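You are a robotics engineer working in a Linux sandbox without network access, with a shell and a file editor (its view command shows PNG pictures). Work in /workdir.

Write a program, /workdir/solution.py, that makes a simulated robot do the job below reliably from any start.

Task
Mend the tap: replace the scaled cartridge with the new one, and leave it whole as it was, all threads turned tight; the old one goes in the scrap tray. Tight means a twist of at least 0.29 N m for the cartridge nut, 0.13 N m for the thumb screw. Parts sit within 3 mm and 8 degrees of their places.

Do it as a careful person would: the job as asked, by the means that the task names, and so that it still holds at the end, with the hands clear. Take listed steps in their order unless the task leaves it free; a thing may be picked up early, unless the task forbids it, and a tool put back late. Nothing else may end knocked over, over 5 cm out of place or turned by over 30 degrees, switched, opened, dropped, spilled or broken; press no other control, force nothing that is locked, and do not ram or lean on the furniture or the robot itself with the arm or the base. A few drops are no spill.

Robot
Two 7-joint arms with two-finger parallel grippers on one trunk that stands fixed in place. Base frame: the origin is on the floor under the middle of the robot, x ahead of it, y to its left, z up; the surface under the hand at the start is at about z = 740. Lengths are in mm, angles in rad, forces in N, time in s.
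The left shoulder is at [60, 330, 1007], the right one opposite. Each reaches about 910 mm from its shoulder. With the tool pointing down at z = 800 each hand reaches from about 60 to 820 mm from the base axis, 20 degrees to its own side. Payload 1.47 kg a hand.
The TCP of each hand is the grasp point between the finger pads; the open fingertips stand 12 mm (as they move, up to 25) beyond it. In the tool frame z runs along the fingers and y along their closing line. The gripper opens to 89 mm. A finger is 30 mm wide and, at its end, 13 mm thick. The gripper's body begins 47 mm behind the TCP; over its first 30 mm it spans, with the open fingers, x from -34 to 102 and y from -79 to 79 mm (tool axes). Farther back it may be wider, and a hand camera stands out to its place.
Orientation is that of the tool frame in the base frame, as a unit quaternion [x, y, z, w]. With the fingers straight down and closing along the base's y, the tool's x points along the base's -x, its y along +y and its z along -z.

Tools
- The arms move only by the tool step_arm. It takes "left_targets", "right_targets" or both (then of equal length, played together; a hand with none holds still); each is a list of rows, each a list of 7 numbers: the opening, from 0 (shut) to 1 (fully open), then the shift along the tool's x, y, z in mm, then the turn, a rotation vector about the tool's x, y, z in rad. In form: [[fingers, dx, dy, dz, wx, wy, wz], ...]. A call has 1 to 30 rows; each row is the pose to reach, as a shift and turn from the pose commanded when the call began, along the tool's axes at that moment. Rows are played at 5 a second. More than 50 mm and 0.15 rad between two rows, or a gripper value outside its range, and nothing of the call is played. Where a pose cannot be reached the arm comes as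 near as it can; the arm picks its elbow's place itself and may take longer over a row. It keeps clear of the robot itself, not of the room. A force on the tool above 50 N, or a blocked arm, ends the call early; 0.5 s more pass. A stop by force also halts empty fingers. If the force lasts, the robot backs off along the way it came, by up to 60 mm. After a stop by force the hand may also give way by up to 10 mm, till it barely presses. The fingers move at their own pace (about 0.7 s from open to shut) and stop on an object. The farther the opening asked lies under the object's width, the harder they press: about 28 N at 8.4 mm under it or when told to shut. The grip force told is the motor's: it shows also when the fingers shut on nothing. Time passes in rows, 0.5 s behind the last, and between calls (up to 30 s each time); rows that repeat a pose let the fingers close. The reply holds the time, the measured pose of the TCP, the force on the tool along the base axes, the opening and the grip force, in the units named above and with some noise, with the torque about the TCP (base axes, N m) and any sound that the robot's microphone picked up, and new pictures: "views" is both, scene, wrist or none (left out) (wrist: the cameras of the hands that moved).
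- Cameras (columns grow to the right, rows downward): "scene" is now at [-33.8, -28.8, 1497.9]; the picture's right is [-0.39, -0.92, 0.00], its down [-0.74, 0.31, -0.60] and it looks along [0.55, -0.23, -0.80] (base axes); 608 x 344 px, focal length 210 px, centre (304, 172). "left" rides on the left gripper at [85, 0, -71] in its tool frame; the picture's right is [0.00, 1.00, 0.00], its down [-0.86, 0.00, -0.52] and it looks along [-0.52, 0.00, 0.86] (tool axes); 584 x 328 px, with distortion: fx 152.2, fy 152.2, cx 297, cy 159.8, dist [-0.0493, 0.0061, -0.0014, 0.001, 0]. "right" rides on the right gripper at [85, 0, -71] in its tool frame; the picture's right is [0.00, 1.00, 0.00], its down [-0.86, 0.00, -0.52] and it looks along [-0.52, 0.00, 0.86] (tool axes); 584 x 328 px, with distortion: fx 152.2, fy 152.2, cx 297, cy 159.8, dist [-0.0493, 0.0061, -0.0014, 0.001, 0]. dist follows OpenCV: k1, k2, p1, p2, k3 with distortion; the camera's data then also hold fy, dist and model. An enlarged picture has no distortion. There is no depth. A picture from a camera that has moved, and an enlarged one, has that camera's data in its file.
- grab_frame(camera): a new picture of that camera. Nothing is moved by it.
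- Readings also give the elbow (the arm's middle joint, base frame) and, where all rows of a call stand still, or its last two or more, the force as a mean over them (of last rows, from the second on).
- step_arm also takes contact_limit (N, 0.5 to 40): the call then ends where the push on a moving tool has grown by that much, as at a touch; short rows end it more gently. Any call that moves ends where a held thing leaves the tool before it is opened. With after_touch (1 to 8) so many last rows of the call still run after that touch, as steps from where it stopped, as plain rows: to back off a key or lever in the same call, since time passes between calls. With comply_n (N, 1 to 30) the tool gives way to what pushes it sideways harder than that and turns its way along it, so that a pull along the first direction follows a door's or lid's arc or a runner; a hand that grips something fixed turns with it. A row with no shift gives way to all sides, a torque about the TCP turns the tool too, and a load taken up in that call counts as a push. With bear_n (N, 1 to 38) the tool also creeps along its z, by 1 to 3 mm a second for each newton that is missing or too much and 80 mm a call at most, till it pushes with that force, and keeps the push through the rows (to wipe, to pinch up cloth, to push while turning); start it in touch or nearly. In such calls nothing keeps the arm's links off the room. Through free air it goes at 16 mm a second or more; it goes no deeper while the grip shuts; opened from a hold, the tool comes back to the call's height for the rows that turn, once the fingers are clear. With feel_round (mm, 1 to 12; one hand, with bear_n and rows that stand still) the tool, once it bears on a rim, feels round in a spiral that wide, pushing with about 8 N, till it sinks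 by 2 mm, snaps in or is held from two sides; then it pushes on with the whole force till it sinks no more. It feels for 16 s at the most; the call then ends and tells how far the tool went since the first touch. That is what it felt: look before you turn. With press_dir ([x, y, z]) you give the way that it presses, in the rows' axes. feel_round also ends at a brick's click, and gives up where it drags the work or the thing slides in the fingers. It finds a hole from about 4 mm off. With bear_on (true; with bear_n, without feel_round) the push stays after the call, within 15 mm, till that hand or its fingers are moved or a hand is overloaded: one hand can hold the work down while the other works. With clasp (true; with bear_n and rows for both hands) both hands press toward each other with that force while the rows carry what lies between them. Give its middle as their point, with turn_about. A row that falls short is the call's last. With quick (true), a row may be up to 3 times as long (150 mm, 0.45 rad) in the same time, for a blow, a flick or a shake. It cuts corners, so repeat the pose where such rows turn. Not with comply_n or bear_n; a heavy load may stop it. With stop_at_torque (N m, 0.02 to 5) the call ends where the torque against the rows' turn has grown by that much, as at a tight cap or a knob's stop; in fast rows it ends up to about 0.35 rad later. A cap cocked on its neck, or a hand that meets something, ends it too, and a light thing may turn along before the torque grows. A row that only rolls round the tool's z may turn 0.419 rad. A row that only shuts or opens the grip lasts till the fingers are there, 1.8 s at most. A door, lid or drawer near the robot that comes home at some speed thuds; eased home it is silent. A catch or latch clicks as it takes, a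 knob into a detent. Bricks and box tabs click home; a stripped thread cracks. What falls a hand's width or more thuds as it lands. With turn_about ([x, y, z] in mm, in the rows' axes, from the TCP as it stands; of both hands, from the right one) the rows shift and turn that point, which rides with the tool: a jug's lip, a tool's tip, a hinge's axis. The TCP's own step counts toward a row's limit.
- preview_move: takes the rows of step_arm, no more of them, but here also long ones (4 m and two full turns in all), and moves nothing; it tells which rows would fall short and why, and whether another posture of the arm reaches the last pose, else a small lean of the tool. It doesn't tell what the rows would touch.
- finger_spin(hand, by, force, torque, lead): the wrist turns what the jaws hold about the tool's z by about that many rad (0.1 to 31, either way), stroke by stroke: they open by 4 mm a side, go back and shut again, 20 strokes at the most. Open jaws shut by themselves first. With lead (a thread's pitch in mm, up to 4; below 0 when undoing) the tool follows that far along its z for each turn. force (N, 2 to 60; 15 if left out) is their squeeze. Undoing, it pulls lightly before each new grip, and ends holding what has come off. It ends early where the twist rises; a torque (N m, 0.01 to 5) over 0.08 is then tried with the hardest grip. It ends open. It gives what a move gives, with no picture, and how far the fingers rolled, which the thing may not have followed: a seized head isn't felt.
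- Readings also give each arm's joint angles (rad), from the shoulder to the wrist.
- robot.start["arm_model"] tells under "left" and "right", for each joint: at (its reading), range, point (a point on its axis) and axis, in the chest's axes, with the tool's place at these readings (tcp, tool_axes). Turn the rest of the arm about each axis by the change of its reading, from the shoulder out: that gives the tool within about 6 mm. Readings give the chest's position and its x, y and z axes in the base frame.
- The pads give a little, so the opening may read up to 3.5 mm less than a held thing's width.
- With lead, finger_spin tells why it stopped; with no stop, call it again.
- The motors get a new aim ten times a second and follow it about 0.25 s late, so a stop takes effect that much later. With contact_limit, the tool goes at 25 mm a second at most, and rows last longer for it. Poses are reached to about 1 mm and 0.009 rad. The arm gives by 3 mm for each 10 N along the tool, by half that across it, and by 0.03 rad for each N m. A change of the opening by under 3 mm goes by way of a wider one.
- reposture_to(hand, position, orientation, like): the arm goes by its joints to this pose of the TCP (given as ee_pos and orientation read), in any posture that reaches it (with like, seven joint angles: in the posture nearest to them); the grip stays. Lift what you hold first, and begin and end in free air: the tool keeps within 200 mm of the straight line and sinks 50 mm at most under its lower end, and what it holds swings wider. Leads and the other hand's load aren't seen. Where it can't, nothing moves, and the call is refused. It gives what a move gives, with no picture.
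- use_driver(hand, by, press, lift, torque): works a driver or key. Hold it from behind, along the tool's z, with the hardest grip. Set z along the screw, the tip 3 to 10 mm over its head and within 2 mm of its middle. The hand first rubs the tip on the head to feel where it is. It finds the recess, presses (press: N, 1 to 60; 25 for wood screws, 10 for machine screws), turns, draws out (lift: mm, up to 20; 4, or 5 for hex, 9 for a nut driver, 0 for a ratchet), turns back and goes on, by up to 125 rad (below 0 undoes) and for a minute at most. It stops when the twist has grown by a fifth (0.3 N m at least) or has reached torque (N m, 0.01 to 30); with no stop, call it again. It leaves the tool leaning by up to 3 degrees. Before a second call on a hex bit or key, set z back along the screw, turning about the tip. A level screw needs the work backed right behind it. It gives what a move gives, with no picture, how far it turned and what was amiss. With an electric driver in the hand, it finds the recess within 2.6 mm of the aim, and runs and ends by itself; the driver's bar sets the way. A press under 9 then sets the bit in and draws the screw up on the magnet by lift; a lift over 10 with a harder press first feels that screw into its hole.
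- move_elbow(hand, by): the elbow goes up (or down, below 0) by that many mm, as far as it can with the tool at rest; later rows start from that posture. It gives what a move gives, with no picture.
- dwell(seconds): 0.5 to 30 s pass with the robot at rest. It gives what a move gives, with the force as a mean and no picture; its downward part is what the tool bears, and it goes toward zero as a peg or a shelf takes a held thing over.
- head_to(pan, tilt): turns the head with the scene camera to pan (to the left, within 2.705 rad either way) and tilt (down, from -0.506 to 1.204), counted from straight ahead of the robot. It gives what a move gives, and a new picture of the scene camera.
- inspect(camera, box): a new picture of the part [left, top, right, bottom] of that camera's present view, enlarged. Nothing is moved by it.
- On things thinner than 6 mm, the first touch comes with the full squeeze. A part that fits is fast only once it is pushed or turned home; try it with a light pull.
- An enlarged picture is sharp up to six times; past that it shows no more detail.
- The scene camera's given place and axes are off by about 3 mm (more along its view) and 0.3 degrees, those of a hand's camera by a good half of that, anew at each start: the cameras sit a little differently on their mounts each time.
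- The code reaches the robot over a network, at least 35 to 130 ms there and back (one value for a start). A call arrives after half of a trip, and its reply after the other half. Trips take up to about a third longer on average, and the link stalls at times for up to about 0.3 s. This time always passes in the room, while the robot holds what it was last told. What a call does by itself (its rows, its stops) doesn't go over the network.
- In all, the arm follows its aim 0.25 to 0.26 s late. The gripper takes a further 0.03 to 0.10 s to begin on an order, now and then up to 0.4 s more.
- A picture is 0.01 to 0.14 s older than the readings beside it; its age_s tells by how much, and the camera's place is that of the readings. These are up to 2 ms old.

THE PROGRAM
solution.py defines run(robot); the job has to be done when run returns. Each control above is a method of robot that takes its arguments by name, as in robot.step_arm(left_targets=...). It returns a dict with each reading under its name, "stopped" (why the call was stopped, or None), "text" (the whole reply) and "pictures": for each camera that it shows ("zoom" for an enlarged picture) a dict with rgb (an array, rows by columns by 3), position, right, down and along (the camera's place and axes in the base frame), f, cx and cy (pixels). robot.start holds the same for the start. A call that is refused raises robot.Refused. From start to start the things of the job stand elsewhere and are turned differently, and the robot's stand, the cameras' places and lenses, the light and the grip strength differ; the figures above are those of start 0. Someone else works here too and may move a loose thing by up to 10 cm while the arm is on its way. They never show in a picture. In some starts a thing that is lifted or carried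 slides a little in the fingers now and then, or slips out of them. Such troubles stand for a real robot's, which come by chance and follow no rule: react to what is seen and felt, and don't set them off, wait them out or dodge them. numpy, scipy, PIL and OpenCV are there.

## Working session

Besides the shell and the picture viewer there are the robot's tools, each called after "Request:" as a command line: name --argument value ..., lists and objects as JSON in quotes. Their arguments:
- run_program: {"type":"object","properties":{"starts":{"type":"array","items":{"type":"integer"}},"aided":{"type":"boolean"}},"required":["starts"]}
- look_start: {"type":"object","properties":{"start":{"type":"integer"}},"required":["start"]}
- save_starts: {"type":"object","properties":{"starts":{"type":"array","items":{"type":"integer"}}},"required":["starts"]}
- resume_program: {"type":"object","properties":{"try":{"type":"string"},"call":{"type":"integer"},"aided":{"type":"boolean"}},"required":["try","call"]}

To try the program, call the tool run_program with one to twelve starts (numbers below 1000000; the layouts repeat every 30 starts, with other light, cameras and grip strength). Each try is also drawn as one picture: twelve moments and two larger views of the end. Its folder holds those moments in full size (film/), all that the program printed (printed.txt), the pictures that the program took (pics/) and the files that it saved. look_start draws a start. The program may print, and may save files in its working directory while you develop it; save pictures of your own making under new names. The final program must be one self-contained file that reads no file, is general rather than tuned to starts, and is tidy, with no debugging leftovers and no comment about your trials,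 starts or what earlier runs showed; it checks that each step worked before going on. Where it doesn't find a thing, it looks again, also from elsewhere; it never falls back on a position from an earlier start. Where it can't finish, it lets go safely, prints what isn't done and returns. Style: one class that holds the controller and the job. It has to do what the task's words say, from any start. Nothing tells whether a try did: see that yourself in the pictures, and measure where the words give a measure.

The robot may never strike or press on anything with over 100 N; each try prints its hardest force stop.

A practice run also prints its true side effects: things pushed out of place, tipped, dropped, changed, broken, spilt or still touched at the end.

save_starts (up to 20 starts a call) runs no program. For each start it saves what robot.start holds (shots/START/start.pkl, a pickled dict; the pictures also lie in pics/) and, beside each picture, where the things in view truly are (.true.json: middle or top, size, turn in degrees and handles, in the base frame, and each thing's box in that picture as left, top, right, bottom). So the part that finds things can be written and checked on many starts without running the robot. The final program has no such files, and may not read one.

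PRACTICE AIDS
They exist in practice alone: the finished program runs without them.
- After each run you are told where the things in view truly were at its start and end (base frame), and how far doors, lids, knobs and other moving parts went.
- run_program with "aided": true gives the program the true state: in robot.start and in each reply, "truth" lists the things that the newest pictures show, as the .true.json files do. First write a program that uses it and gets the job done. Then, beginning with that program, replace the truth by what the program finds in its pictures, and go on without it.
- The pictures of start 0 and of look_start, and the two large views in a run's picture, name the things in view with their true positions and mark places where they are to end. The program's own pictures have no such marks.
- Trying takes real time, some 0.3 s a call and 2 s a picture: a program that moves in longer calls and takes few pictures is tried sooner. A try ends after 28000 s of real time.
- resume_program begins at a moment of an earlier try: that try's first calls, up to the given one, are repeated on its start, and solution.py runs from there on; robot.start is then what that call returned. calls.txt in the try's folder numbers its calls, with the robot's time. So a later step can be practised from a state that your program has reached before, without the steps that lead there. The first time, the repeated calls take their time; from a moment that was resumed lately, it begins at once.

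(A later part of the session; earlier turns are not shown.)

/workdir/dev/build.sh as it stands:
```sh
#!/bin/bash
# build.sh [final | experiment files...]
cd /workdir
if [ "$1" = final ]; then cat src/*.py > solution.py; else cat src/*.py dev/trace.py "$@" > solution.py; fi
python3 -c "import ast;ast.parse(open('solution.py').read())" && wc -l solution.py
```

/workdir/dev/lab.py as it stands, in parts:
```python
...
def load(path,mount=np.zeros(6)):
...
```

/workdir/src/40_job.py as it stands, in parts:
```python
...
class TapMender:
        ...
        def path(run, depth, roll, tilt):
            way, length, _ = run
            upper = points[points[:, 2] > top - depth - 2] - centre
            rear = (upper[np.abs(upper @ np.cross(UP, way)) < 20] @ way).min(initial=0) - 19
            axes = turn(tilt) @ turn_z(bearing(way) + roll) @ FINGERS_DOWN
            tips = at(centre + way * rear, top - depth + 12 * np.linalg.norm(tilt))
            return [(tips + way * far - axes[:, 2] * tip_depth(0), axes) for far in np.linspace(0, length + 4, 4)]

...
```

```bash
cd /workdir; cp -r src src_bak13; dev/build.sh final; cp solution.py sol_final_b.py; awk 'length>120' solution.py | wc -l; grep -n "open(\|print(\|truth\|import \|TODO\|debug\|sleep" solution.py; python3 -m pyflakes solution.py 2>&1 | head; python3 - <<'EOF'
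import ast,re
s=open('/workdir/solution.py').read(); t=ast.parse(s)
names=[n.name for n in ast.walk(t) if isinstance(n,ast.FunctionDef)]+[x.id for n in t.body if isinstance(n,ast.Assign) for tg in n.targets for x in ast.walk(tg) if isinstance(x,ast.Name)]
print([n for n in set(names) if len(re.findall(r'\b'+n+r'\b',s))<2])
print([n.name for n in t.body if isinstance(n,ast.ClassDef)])
EOF
grep -n "#" solution.py
```

```text
1936 solution.py
0
7:from contextlib import suppress
8:from functools import lru_cache
9:from itertools import product
10:from types import SimpleNamespace
12:import cv2
13:import numpy as np
14:from scipy.optimize import least_squares
15:from scipy.spatial.transform import Rotation
1925:                    print(f"Trying to {title}: {trouble}.")
1928:                print("Not done: " + "; ".join(title for title, _, _ in steps[index:]) + ".")
1931:            print("The tap is mended.")
python3.13: No module named pyflakes
['__init__']
['TapMender']
24:# ---------------------------------------------------------------- geometry
133:# ---------------------------------------------------------------- shapes
318:# ---------------------------------------------------------------- seeing
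693:# ---------------------------------------------------------------- the job
782:    # ------------------------------------------------------------ the arms
1005:    # ------------------------------------------------------------ looking
1334:    # ------------------------------------------------------------ handling
1709:    # ------------------------------------------------------------ threads
1775:    # ------------------------------------------------------------ the steps
```

Request:
run_program --starts '[2160,2161,2162,2163,2164,2165,2166,2167,2168,2169,2170,2171]'

```text
start 2160: the program ran to its end; ended at 610 s after 355 calls; force stops 0; side effects: none; picture: runs/048_start2160/film.png
truly, at the start (base frame, mm): new cartridge middle [517.0, 55.0, 787.0], turned -41.0 degrees; tap lever middle [513.0, -100.0, 873.0], turned -90.0 degrees; cover dome middle [547.0, -100.0, 846.0], turned -90.0 degrees; thumb screw middle [547.0, -100.0, 881.0], turned -90.0 degrees; scrap top [562.0, -363.0, 744.0], turned -105.0 degrees; tap kit board middle [527.0, 136.0, 754.0], turned -100.0 degrees; mixer tap middle [512.0, -100.0, 790.0], turned -90.0 degrees; scrap tray middle [562.0, -363.0, 755.0], turned -105.0 degrees
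truly, at the end (base frame, mm): new cartridge middle [545.0, -100.0, 848.0], turned -90.0 degrees; tap lever middle [513.0, -99.0, 873.0], turned -92.0 degrees; cover dome middle [547.0, -100.0, 846.0], turned -90.0 degrees; thumb screw middle [547.0, -100.0, 881.0], turned 113.0 degrees; scaled cartridge middle [563.0, -364.0, 777.0], turned -91.0 degrees; scrap top [562.0, -363.0, 744.0], turned -105.0 degrees; brown site box right front ear middle [372.0, 662.0, 741.0], turned to -0.0 degrees (shut 90.0, open 0.0); clip pack middle [462.0, 490.0, 749.0], turned -86.0 degrees; brown site box right inner wall middle [454.0, 599.0, 741.0], turned to 0.0 degrees (shut 90.0, open 0.0); brown site box right wall top middle [454.0, 628.0, 741.0], turned to 0.0 degrees (shut 90.0, open 0.0); brown site box right outer wall middle [454.0, 657.0, 741.0], turned to 0.0 degrees (shut 90.0, open 0.0); brown site box front wall middle [371.0, 780.0, 741.0], turned to 0.0 degrees (shut 90.0, open 0.0); brown site box right back ear middle [535.0, 662.0, 741.0], turned to 0.0 degrees (shut 90.0, open 0.0); olive pack middle [572.0, 490.0, 749.0], turned -86.0 degrees
truly, parts that move: brown site box right front ear turns from 90 (shut) to 0 (open) degrees: -0 at the start, -0 to -0 on the way, -0 at the end; brown site box right inner wall turns from 90 (shut) to 0 (open) degrees: 0 at the start, 0 to 0 on the way, 0 at the end; brown site box right wall top turns from 90 (shut) to 0 (open) degrees: 0 at the start, 0 to 0 on the way, 0 at the end; brown site box right outer wall turns from 90 (shut) to 0 (open) degrees: 0 at the start, 0 to 0 on the way, 0 at the end; brown site box front wall turns from 90 (shut) to 0 (open) degrees: 0 at the start, 0 to 0 on the way, 0 at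 the end; brown site box right back ear turns from 90 (shut) to 0 (open) degrees: 0 at the start, 0 to 0 on the way, 0 at the end
The tap is mended.

start 2161: the program ran to its end; ended at 603 s after 355 calls; force stops 0; side effects: none; picture: runs/048_start2161/film.png
truly, at the start (base frame, mm): new cartridge middle [623.0, 206.0, 787.0], turned -179.0 degrees; tap lever middle [613.0, -50.0, 873.0], turned -90.0 degrees; cover dome middle [647.0, -50.0, 846.0], turned -90.0 degrees; thumb screw middle [647.0, -50.0, 881.0], turned -90.0 degrees; scrap top [671.0, -237.0, 744.0], turned -107.0 degrees
truly, at the end (base frame, mm): new cartridge middle [646.0, -50.0, 848.0], turned -88.0 degrees; tap lever middle [613.0, -51.0, 873.0], turned -89.0 degrees; cover dome middle [647.0, -50.0, 846.0], turned -90.0 degrees; thumb screw middle [647.0, -50.0, 881.0], turned 140.0 degrees; scaled cartridge middle [671.0, -237.0, 777.0], turned -99.0 degrees; scrap top [671.0, -237.0, 744.0], turned -107.0 degrees; brown site box right front ear middle [473.0, 712.0, 741.0], turned to -0.0 degrees (shut 90.0, open 0.0); clip pack middle [562.0, 540.0, 749.0], turned -86.0 degrees
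truly, parts that move: brown site box right front ear turns from 90 (shut) to 0 (open) degrees: -0 at the start, -0 to -0 on the way, -0 at the end
The tap is mended.

start 2162: the program ran to its end; ended at 727 s after 396 calls; force stops 0; side effects: none; picture: runs/048_start2162/film.png
truly, at the start (base frame, mm): new cartridge middle [312.0, 196.0, 773.0], turned 42.0 degrees; tap lever middle [413.0, 50.0, 873.0], turned -90.0 degrees; cover dome middle [447.0, 50.0, 846.0], turned -90.0 degrees; thumb screw middle [447.0, 50.0, 881.0], turned -90.0 degrees; scrap top [462.0, -140.0, 744.0], turned -104.0 degrees; scrap tray middle [462.0, -140.0, 755.0], turned -104.0 degrees; tap leaflet middle [654.0, -3.0, 873.0], turned -85.0 degrees; mixer tap middle [412.0, 50.0, 790.0], turned -90.0 degrees; tap kit board middle [343.0, 322.0, 754.0], turned -102.0 degrees
truly, at the end (base frame, mm): new cartridge middle [446.0, 51.0, 848.0], turned -89.0 degrees; tap lever middle [413.0, 49.0, 873.0], turned -89.0 degrees; cover dome middle [447.0, 50.0, 846.0], turned -90.0 degrees; thumb screw middle [447.0, 50.0, 881.0], turned -171.0 degrees; scaled cartridge middle [472.0, -142.0, 777.0], turned -83.0 degrees; scrap top [462.0, -140.0, 744.0], turned -104.0 degrees; clip pack middle [362.0, 640.0, 749.0], turned -86.0 degrees; olive pack middle [472.0, 640.0, 749.0], turned -86.0 degrees; brown site box right inner wall middle [354.0, 749.0, 741.0], turned to 0.0 degrees (shut 90.0, open 0.0); tap kit board middle [343.0, 322.0, 754.0], turned -102.0 degrees; brown site box right wall top middle [354.0, 778.0, 741.0], turned to 0.0 degrees (shut 90.0, open 0.0); brown site box right outer wall middle [354.0, 807.0, 741.0], turned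 to 0.0 degrees (shut 90.0, open 0.0); brown site box right front ear middle [272.0, 812.0, 741.0], turned to -0.0 degrees (shut 90.0, open 0.0)
truly, parts that move: brown site box right inner wall turns from 90 (shut) to 0 (open) degrees: 0 at the start, 0 to 0 on the way, 0 at the end; brown site box right wall top turns from 90 (shut) to 0 (open) degrees: 0 at the start, 0 to 0 on the way, 0 at the end; brown site box right outer wall turns from 90 (shut) to 0 (open) degrees: 0 at the start, 0 to 0 on the way, 0 at the end; brown site box right front ear turns from 90 (shut) to 0 (open) degrees: -0 at the start, -0 to -0 on the way, -0 at the end
Trying to fit the new cartridge: the new cartridge slipped out of the fingers.
The tap is mended.

start 2163: the program ran to its end; ended at 684 s after 375 calls; force stops 0; side effects: none; picture: runs/048_start2163/film.png
truly, at the start (base frame, mm): new cartridge middle [602.0, 245.0, 787.0], turned 38.0 degrees; tap lever middle [563.0, 0.0, 873.0], turned -90.0 degrees; cover dome middle [597.0, 0.0, 846.0], turned -90.0 degrees; thumb screw middle [597.0, 0.0, 881.0], turned -90.0 degrees; scrap top [664.0, -163.0, 744.0], turned -97.0 degrees; mixer tap middle [562.0, 0.0, 790.0], turned -90.0 degrees
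truly, at the end (base frame, mm): new cartridge middle [596.0, 0.0, 848.0], turned -88.0 degrees; tap lever middle [564.0, -1.0, 873.0], turned -89.0 degrees; cover dome middle [597.0, 0.0, 846.0], turned 97.0 degrees; thumb screw middle [597.0, 0.0, 881.0], turned 101.0 degrees; scaled cartridge middle [664.0, -166.0, 777.0], turned -88.0 degrees; scrap top [664.0, -163.0, 744.0], turned -97.0 degrees; clip pack middle [512.0, 590.0, 749.0], turned -86.0 degrees; brown site box right front ear middle [422.0, 762.0, 741.0], turned to -0.0 degrees (shut 90.0, open 0.0); brown site box right inner wall middle [504.0, 699.0, 741.0], turned to 0.0 degrees (shut 90.0, open 0.0); brown site box right wall top middle [504.0, 728.0, 741.0], turned to 0.0 degrees (shut 90.0, open 0.0)
truly, parts that move: brown site box right front ear turns from 90 (shut) to 0 (open) degrees: -0 at the start, -0 to -0 on the way, -0 at the end; brown site box right inner wall turns from 90 (shut) to 0 (open) degrees: 0 at the start, 0 to 0 on the way, 0 at the end; brown site box right wall top turns from 90 (shut) to 0 (open) degrees: 0 at the start, 0 to 0 on the way, 0 at the end
The tap is mended.

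start 2164: the program ran to its end; ended at 803 s after 433 calls; force stops 0; side effects: none; picture: runs/048_start2164/film.png
truly, at the start (base frame, mm): new cartridge middle [667.0, 213.0, 787.0], turned 147.0 degrees; tap lever middle [563.0, -100.0, 873.0], turned -90.0 degrees; cover dome middle [597.0, -100.0, 846.0], turned -90.0 degrees; thumb screw middle [597.0, -100.0, 881.0], turned -90.0 degrees; scrap top [635.0, -350.0, 744.0], turned -82.0 degrees; tap kit board middle [566.0, 185.0, 754.0], turned -111.0 degrees; mixer tap middle [562.0, -100.0, 790.0], turned -90.0 degrees
truly, at the end (base frame, mm): new cartridge middle [596.0, -99.0, 848.0], turned -90.0 degrees; tap lever middle [563.0, -99.0, 873.0], turned -90.0 degrees; cover dome middle [597.0, -100.0, 846.0], turned -90.0 degrees; thumb screw middle [597.0, -100.0, 881.0], turned 66.0 degrees; scaled cartridge middle [635.0, -350.0, 777.0], turned -86.0 degrees; scrap top [635.0, -350.0, 744.0], turned -82.0 degrees; brown site box right front ear middle [422.0, 662.0, 741.0], turned to -0.0 degrees (shut 90.0, open 0.0); clip pack middle [512.0, 490.0, 749.0], turned -86.0 degrees; brown site box right inner wall middle [504.0, 599.0, 741.0], turned to 0.0 degrees (shut 90.0, open 0.0); brown site box right wall top middle [504.0, 628.0, 741.0], turned to 0.0 degrees (shut 90.0, open 0.0); brown site box right outer wall middle [504.0, 657.0, 741.0], turned to 0.0 degrees (shut 90.0, open 0.0); brown site box front wall middle [421.0, 780.0, 741.0], turned to 0.0 degrees (shut 90.0, open 0.0)
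truly, parts that move: brown site box right front ear turns from 90 (shut) to 0 (open) degrees: -0 at the start, -0 to -0 on the way, -0 at the end; brown site box right inner wall turns from 90 (shut) to 0 (open) degrees: 0 at the start, 0 to 0 on the way, 0 at the end; brown site box right wall top turns from 90 (shut) to 0 (open) degrees: 0 at the start, 0 to 0 on the way, 0 at the end; brown site box right outer wall turns from 90 (shut) to 0 (open) degrees: 0 at the start, 0 to 0 on the way, 0 at the end; brown site box front wall turns from 90 (shut) to 0 (open) degrees: 0 at the start, 0 to 0 on the way, 0 at the end
Trying to fasten the lever with the thumb screw: the thumb screw slipped out of the fingers.
Trying to fasten the lever with the thumb screw: the fingers had no room at the thumb screw.
The tap is mended.

start 2165: the program ran to its end; ended at 670 s after 373 calls; force stops 0; side effects: none; picture: runs/048_start2165/film.png
truly, at the start (base frame, mm): new cartridge middle [384.0, 208.0, 787.0], turned -156.0 degrees; tap lever middle [413.0, -50.0, 873.0], turned -90.0 degrees; cover dome middle [447.0, -50.0, 846.0], turned -90.0 degrees; thumb screw middle [447.0, -50.0, 881.0], turned -90.0 degrees; scrap top [493.0, -294.0, 744.0], turned -73.0 degrees; scrap tray middle [493.0, -294.0, 755.0], turned -73.0 degrees; tap kit board middle [414.0, 238.0, 754.0], turned -101.0 degrees; mixer tap middle [412.0, -50.0, 790.0], turned -90.0 degrees; tap leaflet middle [700.0, -87.0, 873.0], turned -89.0 degrees
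truly, at the end (base frame, mm): new cartridge middle [446.0, -49.0, 848.0], turned -88.0 degrees; tap lever middle [413.0, -51.0, 873.0], turned -88.0 degrees; cover dome middle [447.0, -49.0, 846.0], turned -90.0 degrees; thumb screw middle [447.0, -49.0, 881.0], turned -107.0 degrees; scaled cartridge middle [494.0, -295.0, 777.0], turned -81.0 degrees; scrap top [493.0, -294.0, 744.0], turned -73.0 degrees; clip pack middle [362.0, 540.0, 749.0], turned -86.0 degrees; brown site box right inner wall middle [354.0, 649.0, 741.0], turned to 0.0 degrees (shut 90.0, open 0.0); brown site box right wall top middle [354.0, 678.0, 741.0], turned to 0.0 degrees (shut 90.0, open 0.0); olive pack middle [472.0, 540.0, 749.0], turned -86.0 degrees; brown site box right front ear middle [272.0, 712.0, 741.0], turned to -0.0 degrees (shut 90.0, open 0.0); brown site box right outer wall middle [354.0, 707.0, 741.0], turned to 0.0 degrees (shut 90.0, open 0.0); brown site box right back ear middle [435.0, 712.0, 741.0], turned to 0.0 degrees (shut 90.0, open 0.0)
truly, parts that move: brown site box right inner wall turns from 90 (shut) to 0 (open) degrees: 0 at the start, 0 to 0 on the way, 0 at the end; brown site box right wall top turns from 90 (shut) to 0 (open) degrees: 0 at the start, 0 to 0 on the way, 0 at the end; brown site box right front ear turns from 90 (shut) to 0 (open) degrees: -0 at the start, -0 to -0 on the way, -0 at the end; brown site box right outer wall turns from 90 (shut) to 0 (open) degrees: 0 at the start, 0 to 0 on the way, 0 at the end; brown site box right back ear turns from 90 (shut) to 0 (open) degrees: 0 at the start, 0 to 0 on the way, 0 at the end
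The tap is mended.

start 2166: the program ran to its end; ended at 663 s after 370 calls; force stops 0; side effects: none; picture: runs/048_start2166/film.png
truly, at the start (base frame, mm): new cartridge middle [505.0, 321.0, 787.0], turned -82.0 degrees; tap lever middle [563.0, 0.0, 873.0], turned -90.0 degrees; cover dome middle [597.0, 0.0, 846.0], turned -90.0 degrees; thumb screw middle [597.0, 0.0, 881.0], turned -90.0 degrees; scrap top [640.0, -239.0, 744.0], turned -105.0 degrees; tap kit board middle [501.0, 240.0, 754.0], turned -92.0 degrees; mixer tap middle [562.0, 0.0, 790.0], turned -90.0 degrees
truly, at the end (base frame, mm): new cartridge middle [596.0, 0.0, 848.0], turned -92.0 degrees; tap lever middle [563.0, 1.0, 873.0], turned -92.0 degrees; cover dome middle [597.0, 0.0, 846.0], turned -90.0 degrees; thumb screw middle [597.0, 0.0, 881.0], turned 114.0 degrees; scaled cartridge middle [642.0, -241.0, 777.0], turned -99.0 degrees; scrap top [640.0, -239.0, 744.0], turned -105.0 degrees; clip pack middle [512.0, 590.0, 749.0], turned -86.0 degrees; brown site box right front ear middle [422.0, 762.0, 741.0], turned to -0.0 degrees (shut 90.0, open 0.0); brown site box right inner wall middle [504.0, 699.0, 741.0], turned to 0.0 degrees (shut 90.0, open 0.0)
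truly, parts that move: brown site box right front ear turns from 90 (shut) to 0 (open) degrees: -0 at the start, -0 to -0 on the way, -0 at the end; brown site box right inner wall turns from 90 (shut) to 0 (open) degrees: 0 at the start, 0 to 0 on the way, 0 at the end; brown site box right wall top turns from 90 (shut) to 0 (open) degrees: 0 at the start, 0 to 0 on the way, 0 at the end; brown site box right back ear turns from 90 (shut) to 0 (open) degrees: 0 at the start, 0 to 0 on the way, 0 at the end; brown site box right lid wing turns from 90 (shut) to 0 (open) degrees: 0 at the start, 0 to 0 on the way, 0 at the end; brown site box right outer wall turns from 90 (shut) to 0 (open) degrees: 0 at the start, 0 to 0 on the way, 0 at the end; brown site box back wall turns from 90 (shut) to 0 (open) degrees: -0 at the start, -0 to -0 on the way, -0 at the end; brown site box lid turns from 90 (shut) to 0 (open) degrees: -0 at the start, -0 to -0 on the way, -0 at the end
The tap is mended.

start 2167: the program ran to its end; ended at 1170 s after 661 calls; force stops 0; side effects: none; picture: runs/048_start2167/film.png
truly, at the start (base frame, mm): new cartridge middle [514.0, 343.0, 773.0], turned -147.0 degrees; tap lever middle [463.0, -50.0, 873.0], turned -90.0 degrees; cover dome middle [497.0, -50.0, 846.0], turned -90.0 degrees; thumb screw middle [497.0, -50.0, 881.0], turned -90.0 degrees; scrap top [505.0, -248.0, 744.0], turned -115.0 degrees; tap kit board middle [444.0, 173.0, 754.0], turned -82.0 degrees; mixer tap middle [462.0, -50.0, 790.0], turned -90.0 degrees; scrap tray middle [505.0, -248.0, 755.0], turned -115.0 degrees; tap leaflet middle [740.0, -92.0, 873.0], turned -83.0 degrees
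truly, at the end (base frame, mm): new cartridge middle [493.0, -47.0, 848.0], turned -93.0 degrees; tap lever middle [461.0, -46.0, 873.0], turned -93.0 degrees; cover dome middle [495.0, -47.0, 846.0], turned -94.0 degrees; thumb screw middle [495.0, -47.0, 881.0], turned 135.0 degrees; scaled cartridge middle [508.0, -248.0, 777.0], turned -98.0 degrees; scrap top [505.0, -248.0, 744.0], turned -115.0 degrees; clip pack middle [412.0, 540.0, 749.0], turned -86.0 degrees; brown site box right inner wall middle [404.0, 649.0, 741.0], turned to 0.0 degrees (shut 90.0, open 0.0); brown site box right front ear middle [322.0, 712.0, 741.0], turned to -0.0 degrees (shut 90.0, open 0.0); brown site box right wall top middle [404.0, 678.0, 741.0], turned to 0.0 degrees (shut 90.0, open 0.0); brown site box right outer wall middle [404.0, 707.0, 741.0], turned to 0.0 degrees (shut 90.0, open 0.0); olive pack middle [522.0, 540.0, 749.0], turned -86.0 degrees; brown site box right back ear middle [485.0, 712.0, 741.0], turned to 0.0 degrees (shut 90.0, open 0.0)
truly, parts that move: brown site box right inner wall turns from 90 (shut) to 0 (open) degrees: 0 at the start, 0 to 0 on the way, 0 at the end; brown site box right front ear turns from 90 (shut) to 0 (open) degrees: -0 at the start, -0 to -0 on the way, -0 at the end; brown site box right wall top turns from 90 (shut) to 0 (open) degrees: 0 at the start, 0 to 0 on the way, 0 at the end; brown site box right outer wall turns from 90 (shut) to 0 (open) degrees: 0 at the start, 0 to 0 on the way, 0 at the end; brown site box right back ear turns from 90 (shut) to 0 (open) degrees: 0 at the start, 0 to 0 on the way, 0 at the end; brown site box right lid wing turns from 90 (shut) to 0 (open) degrees: 0 at the start, 0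 to 0 on the way, 0 at the end
Trying to fit the cartridge nut: the cartridge nut slipped out of the fingers.
Trying to fit the cartridge nut: the cartridge nut was not found.
Trying to fit the cartridge nut: the cartridge nut was not found.
Trying to fit the cartridge nut: the cartridge nut was not found.
Trying to fit the cartridge nut: the cartridge nut was not found.
Trying to fit the cartridge nut: the cartridge nut was not found.
The tap is mended.

start 2168: the program ran to its end; ended at 646 s after 369 calls; force stops 0; side effects: none; picture: runs/048_start2168/film.png
truly, at the start (base frame, mm): new cartridge middle [515.0, 375.0, 773.0], turned 94.0 degrees; tap lever middle [413.0, 0.0, 873.0], turned -90.0 degrees; cover dome middle [447.0, 0.0, 846.0], turned -90.0 degrees; thumb screw middle [447.0, 0.0, 881.0], turned -90.0 degrees; scrap top [474.0, -159.0, 744.0], turned -94.0 degrees; tap kit board middle [377.0, 265.0, 754.0], turned -103.0 degrees; mixer tap middle [412.0, 0.0, 790.0], turned -90.0 degrees; scrap tray middle [474.0, -159.0, 755.0], turned -94.0 degrees; tap leaflet middle [664.0, -43.0, 873.0], turned -96.0 degrees
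truly, at the end (base frame, mm): new cartridge middle [446.0, 0.0, 848.0], turned -91.0 degrees; tap lever middle [413.0, 1.0, 873.0], turned -91.0 degrees; cover dome middle [447.0, 0.0, 846.0], turned -89.0 degrees; thumb screw middle [447.0, 0.0, 881.0], turned 164.0 degrees; scaled cartridge middle [473.0, -161.0, 777.0], turned -85.0 degrees; scrap top [474.0, -159.0, 744.0], turned -94.0 degrees; clip pack middle [362.0, 590.0, 749.0], turned -86.0 degrees; brown site box right inner wall middle [354.0, 699.0, 741.0], turned to 0.0 degrees (shut 90.0, open 0.0); olive pack middle [472.0, 590.0, 749.0], turned -86.0 degrees; brown site box right wall top middle [354.0, 728.0, 741.0], turned to 0.0 degrees (shut 90.0, open 0.0); brown site box right front ear middle [272.0, 762.0, 741.0], turned to -0.0 degrees (shut 90.0, open 0.0); brown site box right outer wall middle [354.0, 757.0, 741.0], turned to 0.0 degrees (shut 90.0, open 0.0); brown site box right back ear middle [435.0, 762.0, 741.0], turned to 0.0 degrees (shut 90.0, open 0.0)
truly, parts that move: brown site box right inner wall turns from 90 (shut) to 0 (open) degrees: 0 at the start, 0 to 0 on the way, 0 at the end; brown site box right wall top turns from 90 (shut) to 0 (open) degrees: 0 at the start, 0 to 0 on the way, 0 at the end; brown site box right front ear turns from 90 (shut) to 0 (open) degrees: -0 at the start, -0 to -0 on the way, -0 at the end; brown site box right outer wall turns from 90 (shut) to 0 (open) degrees: 0 at the start, 0 to 0 on the way, 0 at the end; brown site box right back ear turns from 90 (shut) to 0 (open) degrees: 0 at the start, 0 to 0 on the way, 0 at the end; brown site box right lid wing turns from 90 (shut) to 0 (open) degrees: 0 at the start, 0 to 0 on the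 way, 0 at the end
The tap is mended.

start 2169: the program ran to its end; ended at 636 s after 361 calls; force stops 0; side effects: none; picture: runs/048_start2169/film.png
truly, at the start (base frame, mm): new cartridge middle [388.0, 299.0, 787.0], turned -10.0 degrees; tap lever middle [463.0, 0.0, 873.0], turned -90.0 degrees; cover dome middle [497.0, 0.0, 846.0], turned -90.0 degrees; thumb screw middle [497.0, 0.0, 881.0], turned -90.0 degrees; scrap top [566.0, -233.0, 744.0], turned -58.0 degrees; tap kit board middle [444.0, 282.0, 754.0], turned -66.0 degrees; mixer tap middle [462.0, 0.0, 790.0], turned -90.0 degrees; tap leaflet middle [714.0, 92.0, 873.0], turned -91.0 degrees
truly, at the end (base frame, mm): new cartridge middle [496.0, 0.0, 848.0], turned -88.0 degrees; tap lever middle [463.0, 1.0, 873.0], turned -90.0 degrees; cover dome middle [497.0, 0.0, 846.0], turned -90.0 degrees; thumb screw middle [497.0, 0.0, 881.0], turned 132.0 degrees; scaled cartridge middle [566.0, -234.0, 777.0], turned -97.0 degrees; scrap top [566.0, -233.0, 744.0], turned -58.0 degrees; clip pack middle [412.0, 590.0, 749.0], turned -86.0 degrees; brown site box right inner wall middle [404.0, 699.0, 741.0], turned to 0.0 degrees (shut 90.0, open 0.0); brown site box right wall top middle [404.0, 728.0, 741.0], turned to 0.0 degrees (shut 90.0, open 0.0); brown site box right front ear middle [322.0, 762.0, 741.0], turned to -0.0 degrees (shut 90.0, open 0.0); olive pack middle [522.0, 590.0, 749.0], turned -86.0 degrees; brown site box right outer wall middle [404.0, 757.0, 741.0], turned to 0.0 degrees (shut 90.0, open 0.0)
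truly, parts that move: brown site box right inner wall turns from 90 (shut) to 0 (open) degrees: 0 at the start, 0 to 0 on the way, 0 at the end; brown site box right wall top turns from 90 (shut) to 0 (open) degrees: 0 at the start, 0 to 0 on the way, 0 at the end; brown site box right front ear turns from 90 (shut) to 0 (open) degrees: -0 at the start, -0 to -0 on the way, -0 at the end; brown site box right outer wall turns from 90 (shut) to 0 (open) degrees: 0 at the start, 0 to 0 on the way, 0 at the end
The tap is mended.

start 2170: the program ran to its end; ended at 630 s after 355 calls; force stops 0; side effects: none; picture: runs/048_start2170/film.png
truly, at the start (base frame, mm): new cartridge middle [606.0, 207.0, 787.0], turned 167.0 degrees; tap lever middle [513.0, 0.0, 873.0], turned -90.0 degrees; cover dome middle [547.0, 0.0, 846.0], turned -90.0 degrees; thumb screw middle [547.0, 0.0, 881.0], turned -90.0 degrees; scrap top [560.0, -175.0, 744.0], turned -70.0 degrees; tap kit board middle [519.0, 250.0, 754.0], turned -77.0 degrees; mixer tap middle [512.0, 0.0, 790.0], turned -90.0 degrees; scrap tray middle [560.0, -175.0, 755.0], turned -70.0 degrees
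truly, at the end (base frame, mm): new cartridge middle [546.0, 1.0, 848.0], turned -89.0 degrees; tap lever middle [513.0, 0.0, 873.0], turned -89.0 degrees; cover dome middle [547.0, 0.0, 846.0], turned -89.0 degrees; thumb screw middle [547.0, 0.0, 881.0], turned 129.0 degrees; scaled cartridge middle [560.0, -175.0, 777.0], turned -90.0 degrees; scrap top [560.0, -175.0, 744.0], turned -70.0 degrees; clip pack middle [462.0, 590.0, 749.0], turned -86.0 degrees; brown site box right inner wall middle [454.0, 699.0, 741.0], turned to 0.0 degrees (shut 90.0, open 0.0); brown site box right front ear middle [372.0, 762.0, 741.0], turned to -0.0 degrees (shut 90.0, open 0.0); brown site box right wall top middle [454.0, 728.0, 741.0], turned to 0.0 degrees (shut 90.0, open 0.0); brown site box right outer wall middle [454.0, 757.0, 741.0], turned to 0.0 degrees (shut 90.0, open 0.0); olive pack middle [572.0, 590.0, 749.0], turned -86.0 degrees
truly, parts that move: brown site box right inner wall turns from 90 (shut) to 0 (open) degrees: 0 at the start, 0 to 0 on the way, 0 at the end; brown site box right front ear turns from 90 (shut) to 0 (open) degrees: -0 at the start, -0 to -0 on the way, -0 at the end; brown site box right wall top turns from 90 (shut) to 0 (open) degrees: 0 at the start, 0 to 0 on the way, 0 at the end; brown site box right outer wall turns from 90 (shut) to 0 (open) degrees: 0 at the start, 0 to 0 on the way, 0 at the end
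The tap is mended.

start 2171: the program ran to its end; ended at 918 s after 440 calls; force stops 0; side effects: none; picture: runs/048_start2171/film.png
truly, at the start (base frame, mm): new cartridge middle [399.0, 387.0, 773.0], turned -96.0 degrees; tap lever middle [463.0, 0.0, 873.0], turned -90.0 degrees; cover dome middle [497.0, 0.0, 846.0], turned -90.0 degrees; thumb screw middle [497.0, 0.0, 881.0], turned -90.0 degrees; scrap top [506.0, -225.0, 744.0], turned -99.0 degrees; scrap tray middle [506.0, -225.0, 755.0], turned -99.0 degrees; tap kit board middle [450.0, 260.0, 754.0], turned -60.0 degrees; mixer tap middle [462.0, 0.0, 790.0], turned -90.0 degrees; tap leaflet middle [723.0, 65.0, 873.0], turned -84.0 degrees
truly, at the end (base frame, mm): new cartridge middle [496.0, 0.0, 848.0], turned -89.0 degrees; tap lever middle [463.0, -1.0, 873.0], turned -89.0 degrees; cover dome middle [497.0, 0.0, 846.0], turned 81.0 degrees; thumb screw middle [497.0, 0.0, 881.0], turned 83.0 degrees; scaled cartridge middle [508.0, -225.0, 777.0], turned -94.0 degrees; scrap top [506.0, -225.0, 744.0], turned -99.0 degrees; clip pack middle [412.0, 590.0, 749.0], turned -86.0 degrees; brown site box right inner wall middle [404.0, 699.0, 741.0], turned to 0.0 degrees (shut 90.0, open 0.0); brown site box right wall top middle [404.0, 728.0, 741.0], turned to 0.0 degrees (shut 90.0, open 0.0); brown site box right front ear middle [323.0, 762.0, 741.0], turned to -0.0 degrees (shut 90.0, open 0.0); olive pack middle [522.0, 590.0, 749.0], turned -86.0 degrees; brown site box right outer wall middle [404.0, 757.0, 741.0], turned to 0.0 degrees (shut 90.0, open 0.0)
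truly, parts that move: brown site box right inner wall turns from 90 (shut) to 0 (open) degrees: 0 at the start, 0 to 0 on the way, 0 at the end; brown site box right wall top turns from 90 (shut) to 0 (open) degrees: 0 at the start, 0 to 0 on the way, 0 at the end; brown site box right front ear turns from 90 (shut) to 0 (open) degrees: -0 at the start, -0 to -0 on the way, -0 at the end; brown site box right outer wall turns from 90 (shut) to 0 (open) degrees: 0 at the start, 0 to 0 on the way, 0 at the end; brown site box right back ear turns from 90 (shut) to 0 (open) degrees: 0 at the start, 0 to 0 on the way, 0 at the end; brown site box right lid wing turns from 90 (shut) to 0 (open) degrees: 0 at the start, 0 to 0 on the way, 0 at the end
Trying to take off the lever: the lever slipped out of the fingers.
Trying to take off the lever: the fingers had no room at the lever.
The tap is mended.
```

View /workdir/runs/048_start2167/film.png

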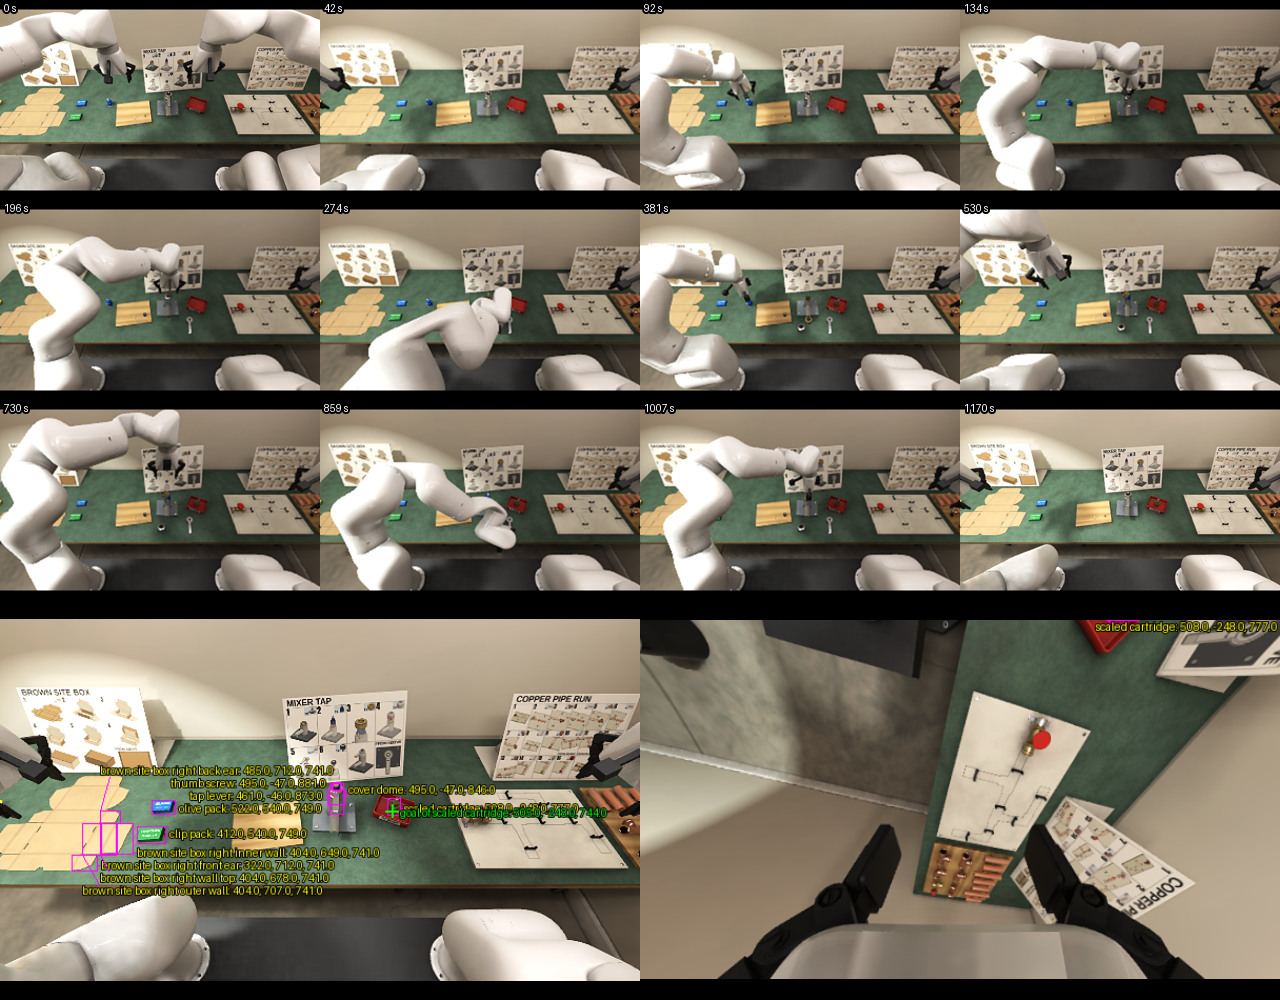

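```bash
cd /workdir/runs/048_start2167; head -3 calls.txt | cut -c1-250; grep -n "left the tool" calls.txt | cut -c1-200; python3 - <<'EOF'
import glob,json,os
fs=sorted(glob.glob('pics/*_zoom.json'),key=lambda f:int(os.path.basename(f)[:-10]))
print(len(fs)); print(json.load(open(fs[0])).keys())
for f in fs[48:110]:
    d=json.load(open(f)); print(os.path.basename(f)[:-10],[round(x) for x in d['position']],round(d.get('f',0)),end=' | ')
EOF
```

```text
1 4.0 s step_arm
2 5.2 s move_elbow
3 8.6 s step_arm
226
dict_keys(['position', 'right', 'down', 'along', 'f', 'cx', 'cy', 'age_s'])
226 [441, -194, 921] 273 | 228 [445, -191, 890] 384 | 236 [445, -191, 923] 432 | 239 [559, -108, 1079] 278 | 241 [469, 415, 917] 432 | 249 [411, -51, 970] 365 | 257 [412, -50, 994] 432 | 259 [561, -105, 1081] 278 | 261 [311, -80, 874] 476 | 268 [488, 36, 981] 516 | 277 [561, -108, 1080] 278 | 279 [419, -84, 1008] 280 | 281 [560, -104, 1006] 280 | 283 [520, 32, 1007] 280 | 285 [520, 33, 970] 476 | 287 [557, -109, 987] 502 | 290 [561, -104, 1081] 278 | 292 [560, -104, 1004] 514 | 294 [522, 33, 997] 515 | 296 [560, -105, 1080] 278 | 298 [562, -102, 969] 472 | 300 [517, 36, 996] 514 | 303 [562, -30, 1111] 278 | 304 [562, -31, 1111] 653 | 306 [276, 60, 1220] 278 | 307 [276, 60, 1220] 993 | 308 [276, 60, 1220] 974 | 309 [276, 60, 1220] 987 | 310 [276, 60, 1220] 1008 | 313 [301, -230, 1192] 278 | 314 [301, -230, 1192] 727 | 315 [301, -231, 1192] 930 | 316 [301, -231, 1192] 835 | 319 [305, 194, 1191] 278 | 320 [305, 194, 1191] 1029 | 321 [305, 194, 1191] 726 | 322 [305, 194, 1191] 1026 | 323 [305, 194, 1191] 709 | 324 [305, 194, 1191] 764 | 330 [559, -105, 1080] 278 | 332 [559, -105, 968] 471 | 334 [534, 32, 1006] 512 | 336 [563, -30, 1110] 278 | 337 [564, -30, 1110] 649 | 340 [275, 60, 1222] 278 |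 341 [275, 60, 1222] 1005 | 342 [276, 60, 1222] 974 | 343 [276, 60, 1222] 999 | 344 [276, 60, 1222] 837 | 347 [300, -232, 1188] 278 | 348 [300, -232, 1188] 715 | 349 [300, -232, 1188] 932 | 350 [300, -232, 1188] 822 | 353 [304, 192, 1191] 278 | 354 [304, 192, 1191] 1029 | 355 [304, 192, 1191] 716 | 356 [304, 192, 1191] 1025 | 357 [304, 192, 1191] 708 | 358 [304, 192, 1191] 761 | 364 [560, -103, 1081] 278 | 366 [559, -104, 969] 476 | 368 [534, 30, 1006] 508 | 
```

```bash
cd /workdir/runs/048_start2167; python3 - <<'EOF'
import cv2,numpy as np,glob,json,os
fs=sorted(glob.glob('pics/*_zoom.json'),key=lambda f:int(os.path.basename(f)[:-10]))
ims=[]
for n in (261,268,277,279,285,287,292,294,298,300,304,332):
    im=cv2.imread(f'pics/{n}_zoom.png'); im=cv2.resize(im,(480,270)); cv2.putText(im,str(n),(5,20),0,0.7,(0,255,255),2); ims.append(im)
cv2.imwrite('/tmp/m1.png',np.vstack([np.hstack(ims[i:i+3]) for i in range(0,12,3)]))
print([(os.path.basename(f)[:-10],[round(x) for x in json.load(open(f))['position']]) for f in fs[-42:-20]])
EOF
sed -n 258,300p calls.txt | tr '\n' ';'
```

```text
[('494', [297, -231, 1192]), ('495', [297, -231, 1192]), ('498', [304, 192, 1191]), ('499', [304, 192, 1191]), ('500', [304, 192, 1191]), ('501', [304, 192, 1191]), ('502', [304, 192, 1191]), ('503', [304, 192, 1191]), ('505', [562, -104, 1080]), ('508', [559, -90, 1001]), ('510', [420, -71, 1010]), ('517', [377, -101, 903]), ('519', [377, -100, 892]), ('526', [417, -104, 877]), ('528', [325, -180, 915]), ('536', [291, 87, 910]), ('538', [291, 88, 900]), ('545', [336, 193, 898]), ('547', [374, 54, 919]), ('554', [370, -255, 909]), ('556', [323, -239, 910]), ('558', [316, 87, 912])]
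258 492.0 s inspect;259 496.0 s step_arm;260 496.0 s inspect;261 502.5 s step_arm;262 502.5 s inspect;263 502.8 s inspect;264 508.1 s step_arm;265 508.2 s inspect;266 508.3 s inspect;267 508.9 s inspect;268 509.4 s inspect;269 510.0 s inspect;270 515.1 s step_arm;271 518.0 s step_arm;272 518.1 s inspect;273 518.2 s inspect;274 519.2 s inspect;275 519.8 s inspect;276 523.6 s step_arm;277 526.5 s step_arm;278 526.5 s inspect;279 526.7 s inspect;280 527.2 s inspect;281 528.3 s inspect;282 528.8 s inspect;283 529.6 s inspect;284 531.8 s step_arm;285 532.6 s step_arm;286 533.9 s step_arm;287 538.7 s step_arm;288 538.8 s inspect;289 541.2 s step_arm;290 541.2 s inspect;291 545.3 s step_arm;292 545.4 s inspect;293 552.4 s step_arm;294 552.5 s inspect;295 552.6 s inspect;296 558.0 s step_arm;297 558.0 s inspect;298 558.2 s inspect;299 558.9 s inspect;300 559.5 s inspect;
```

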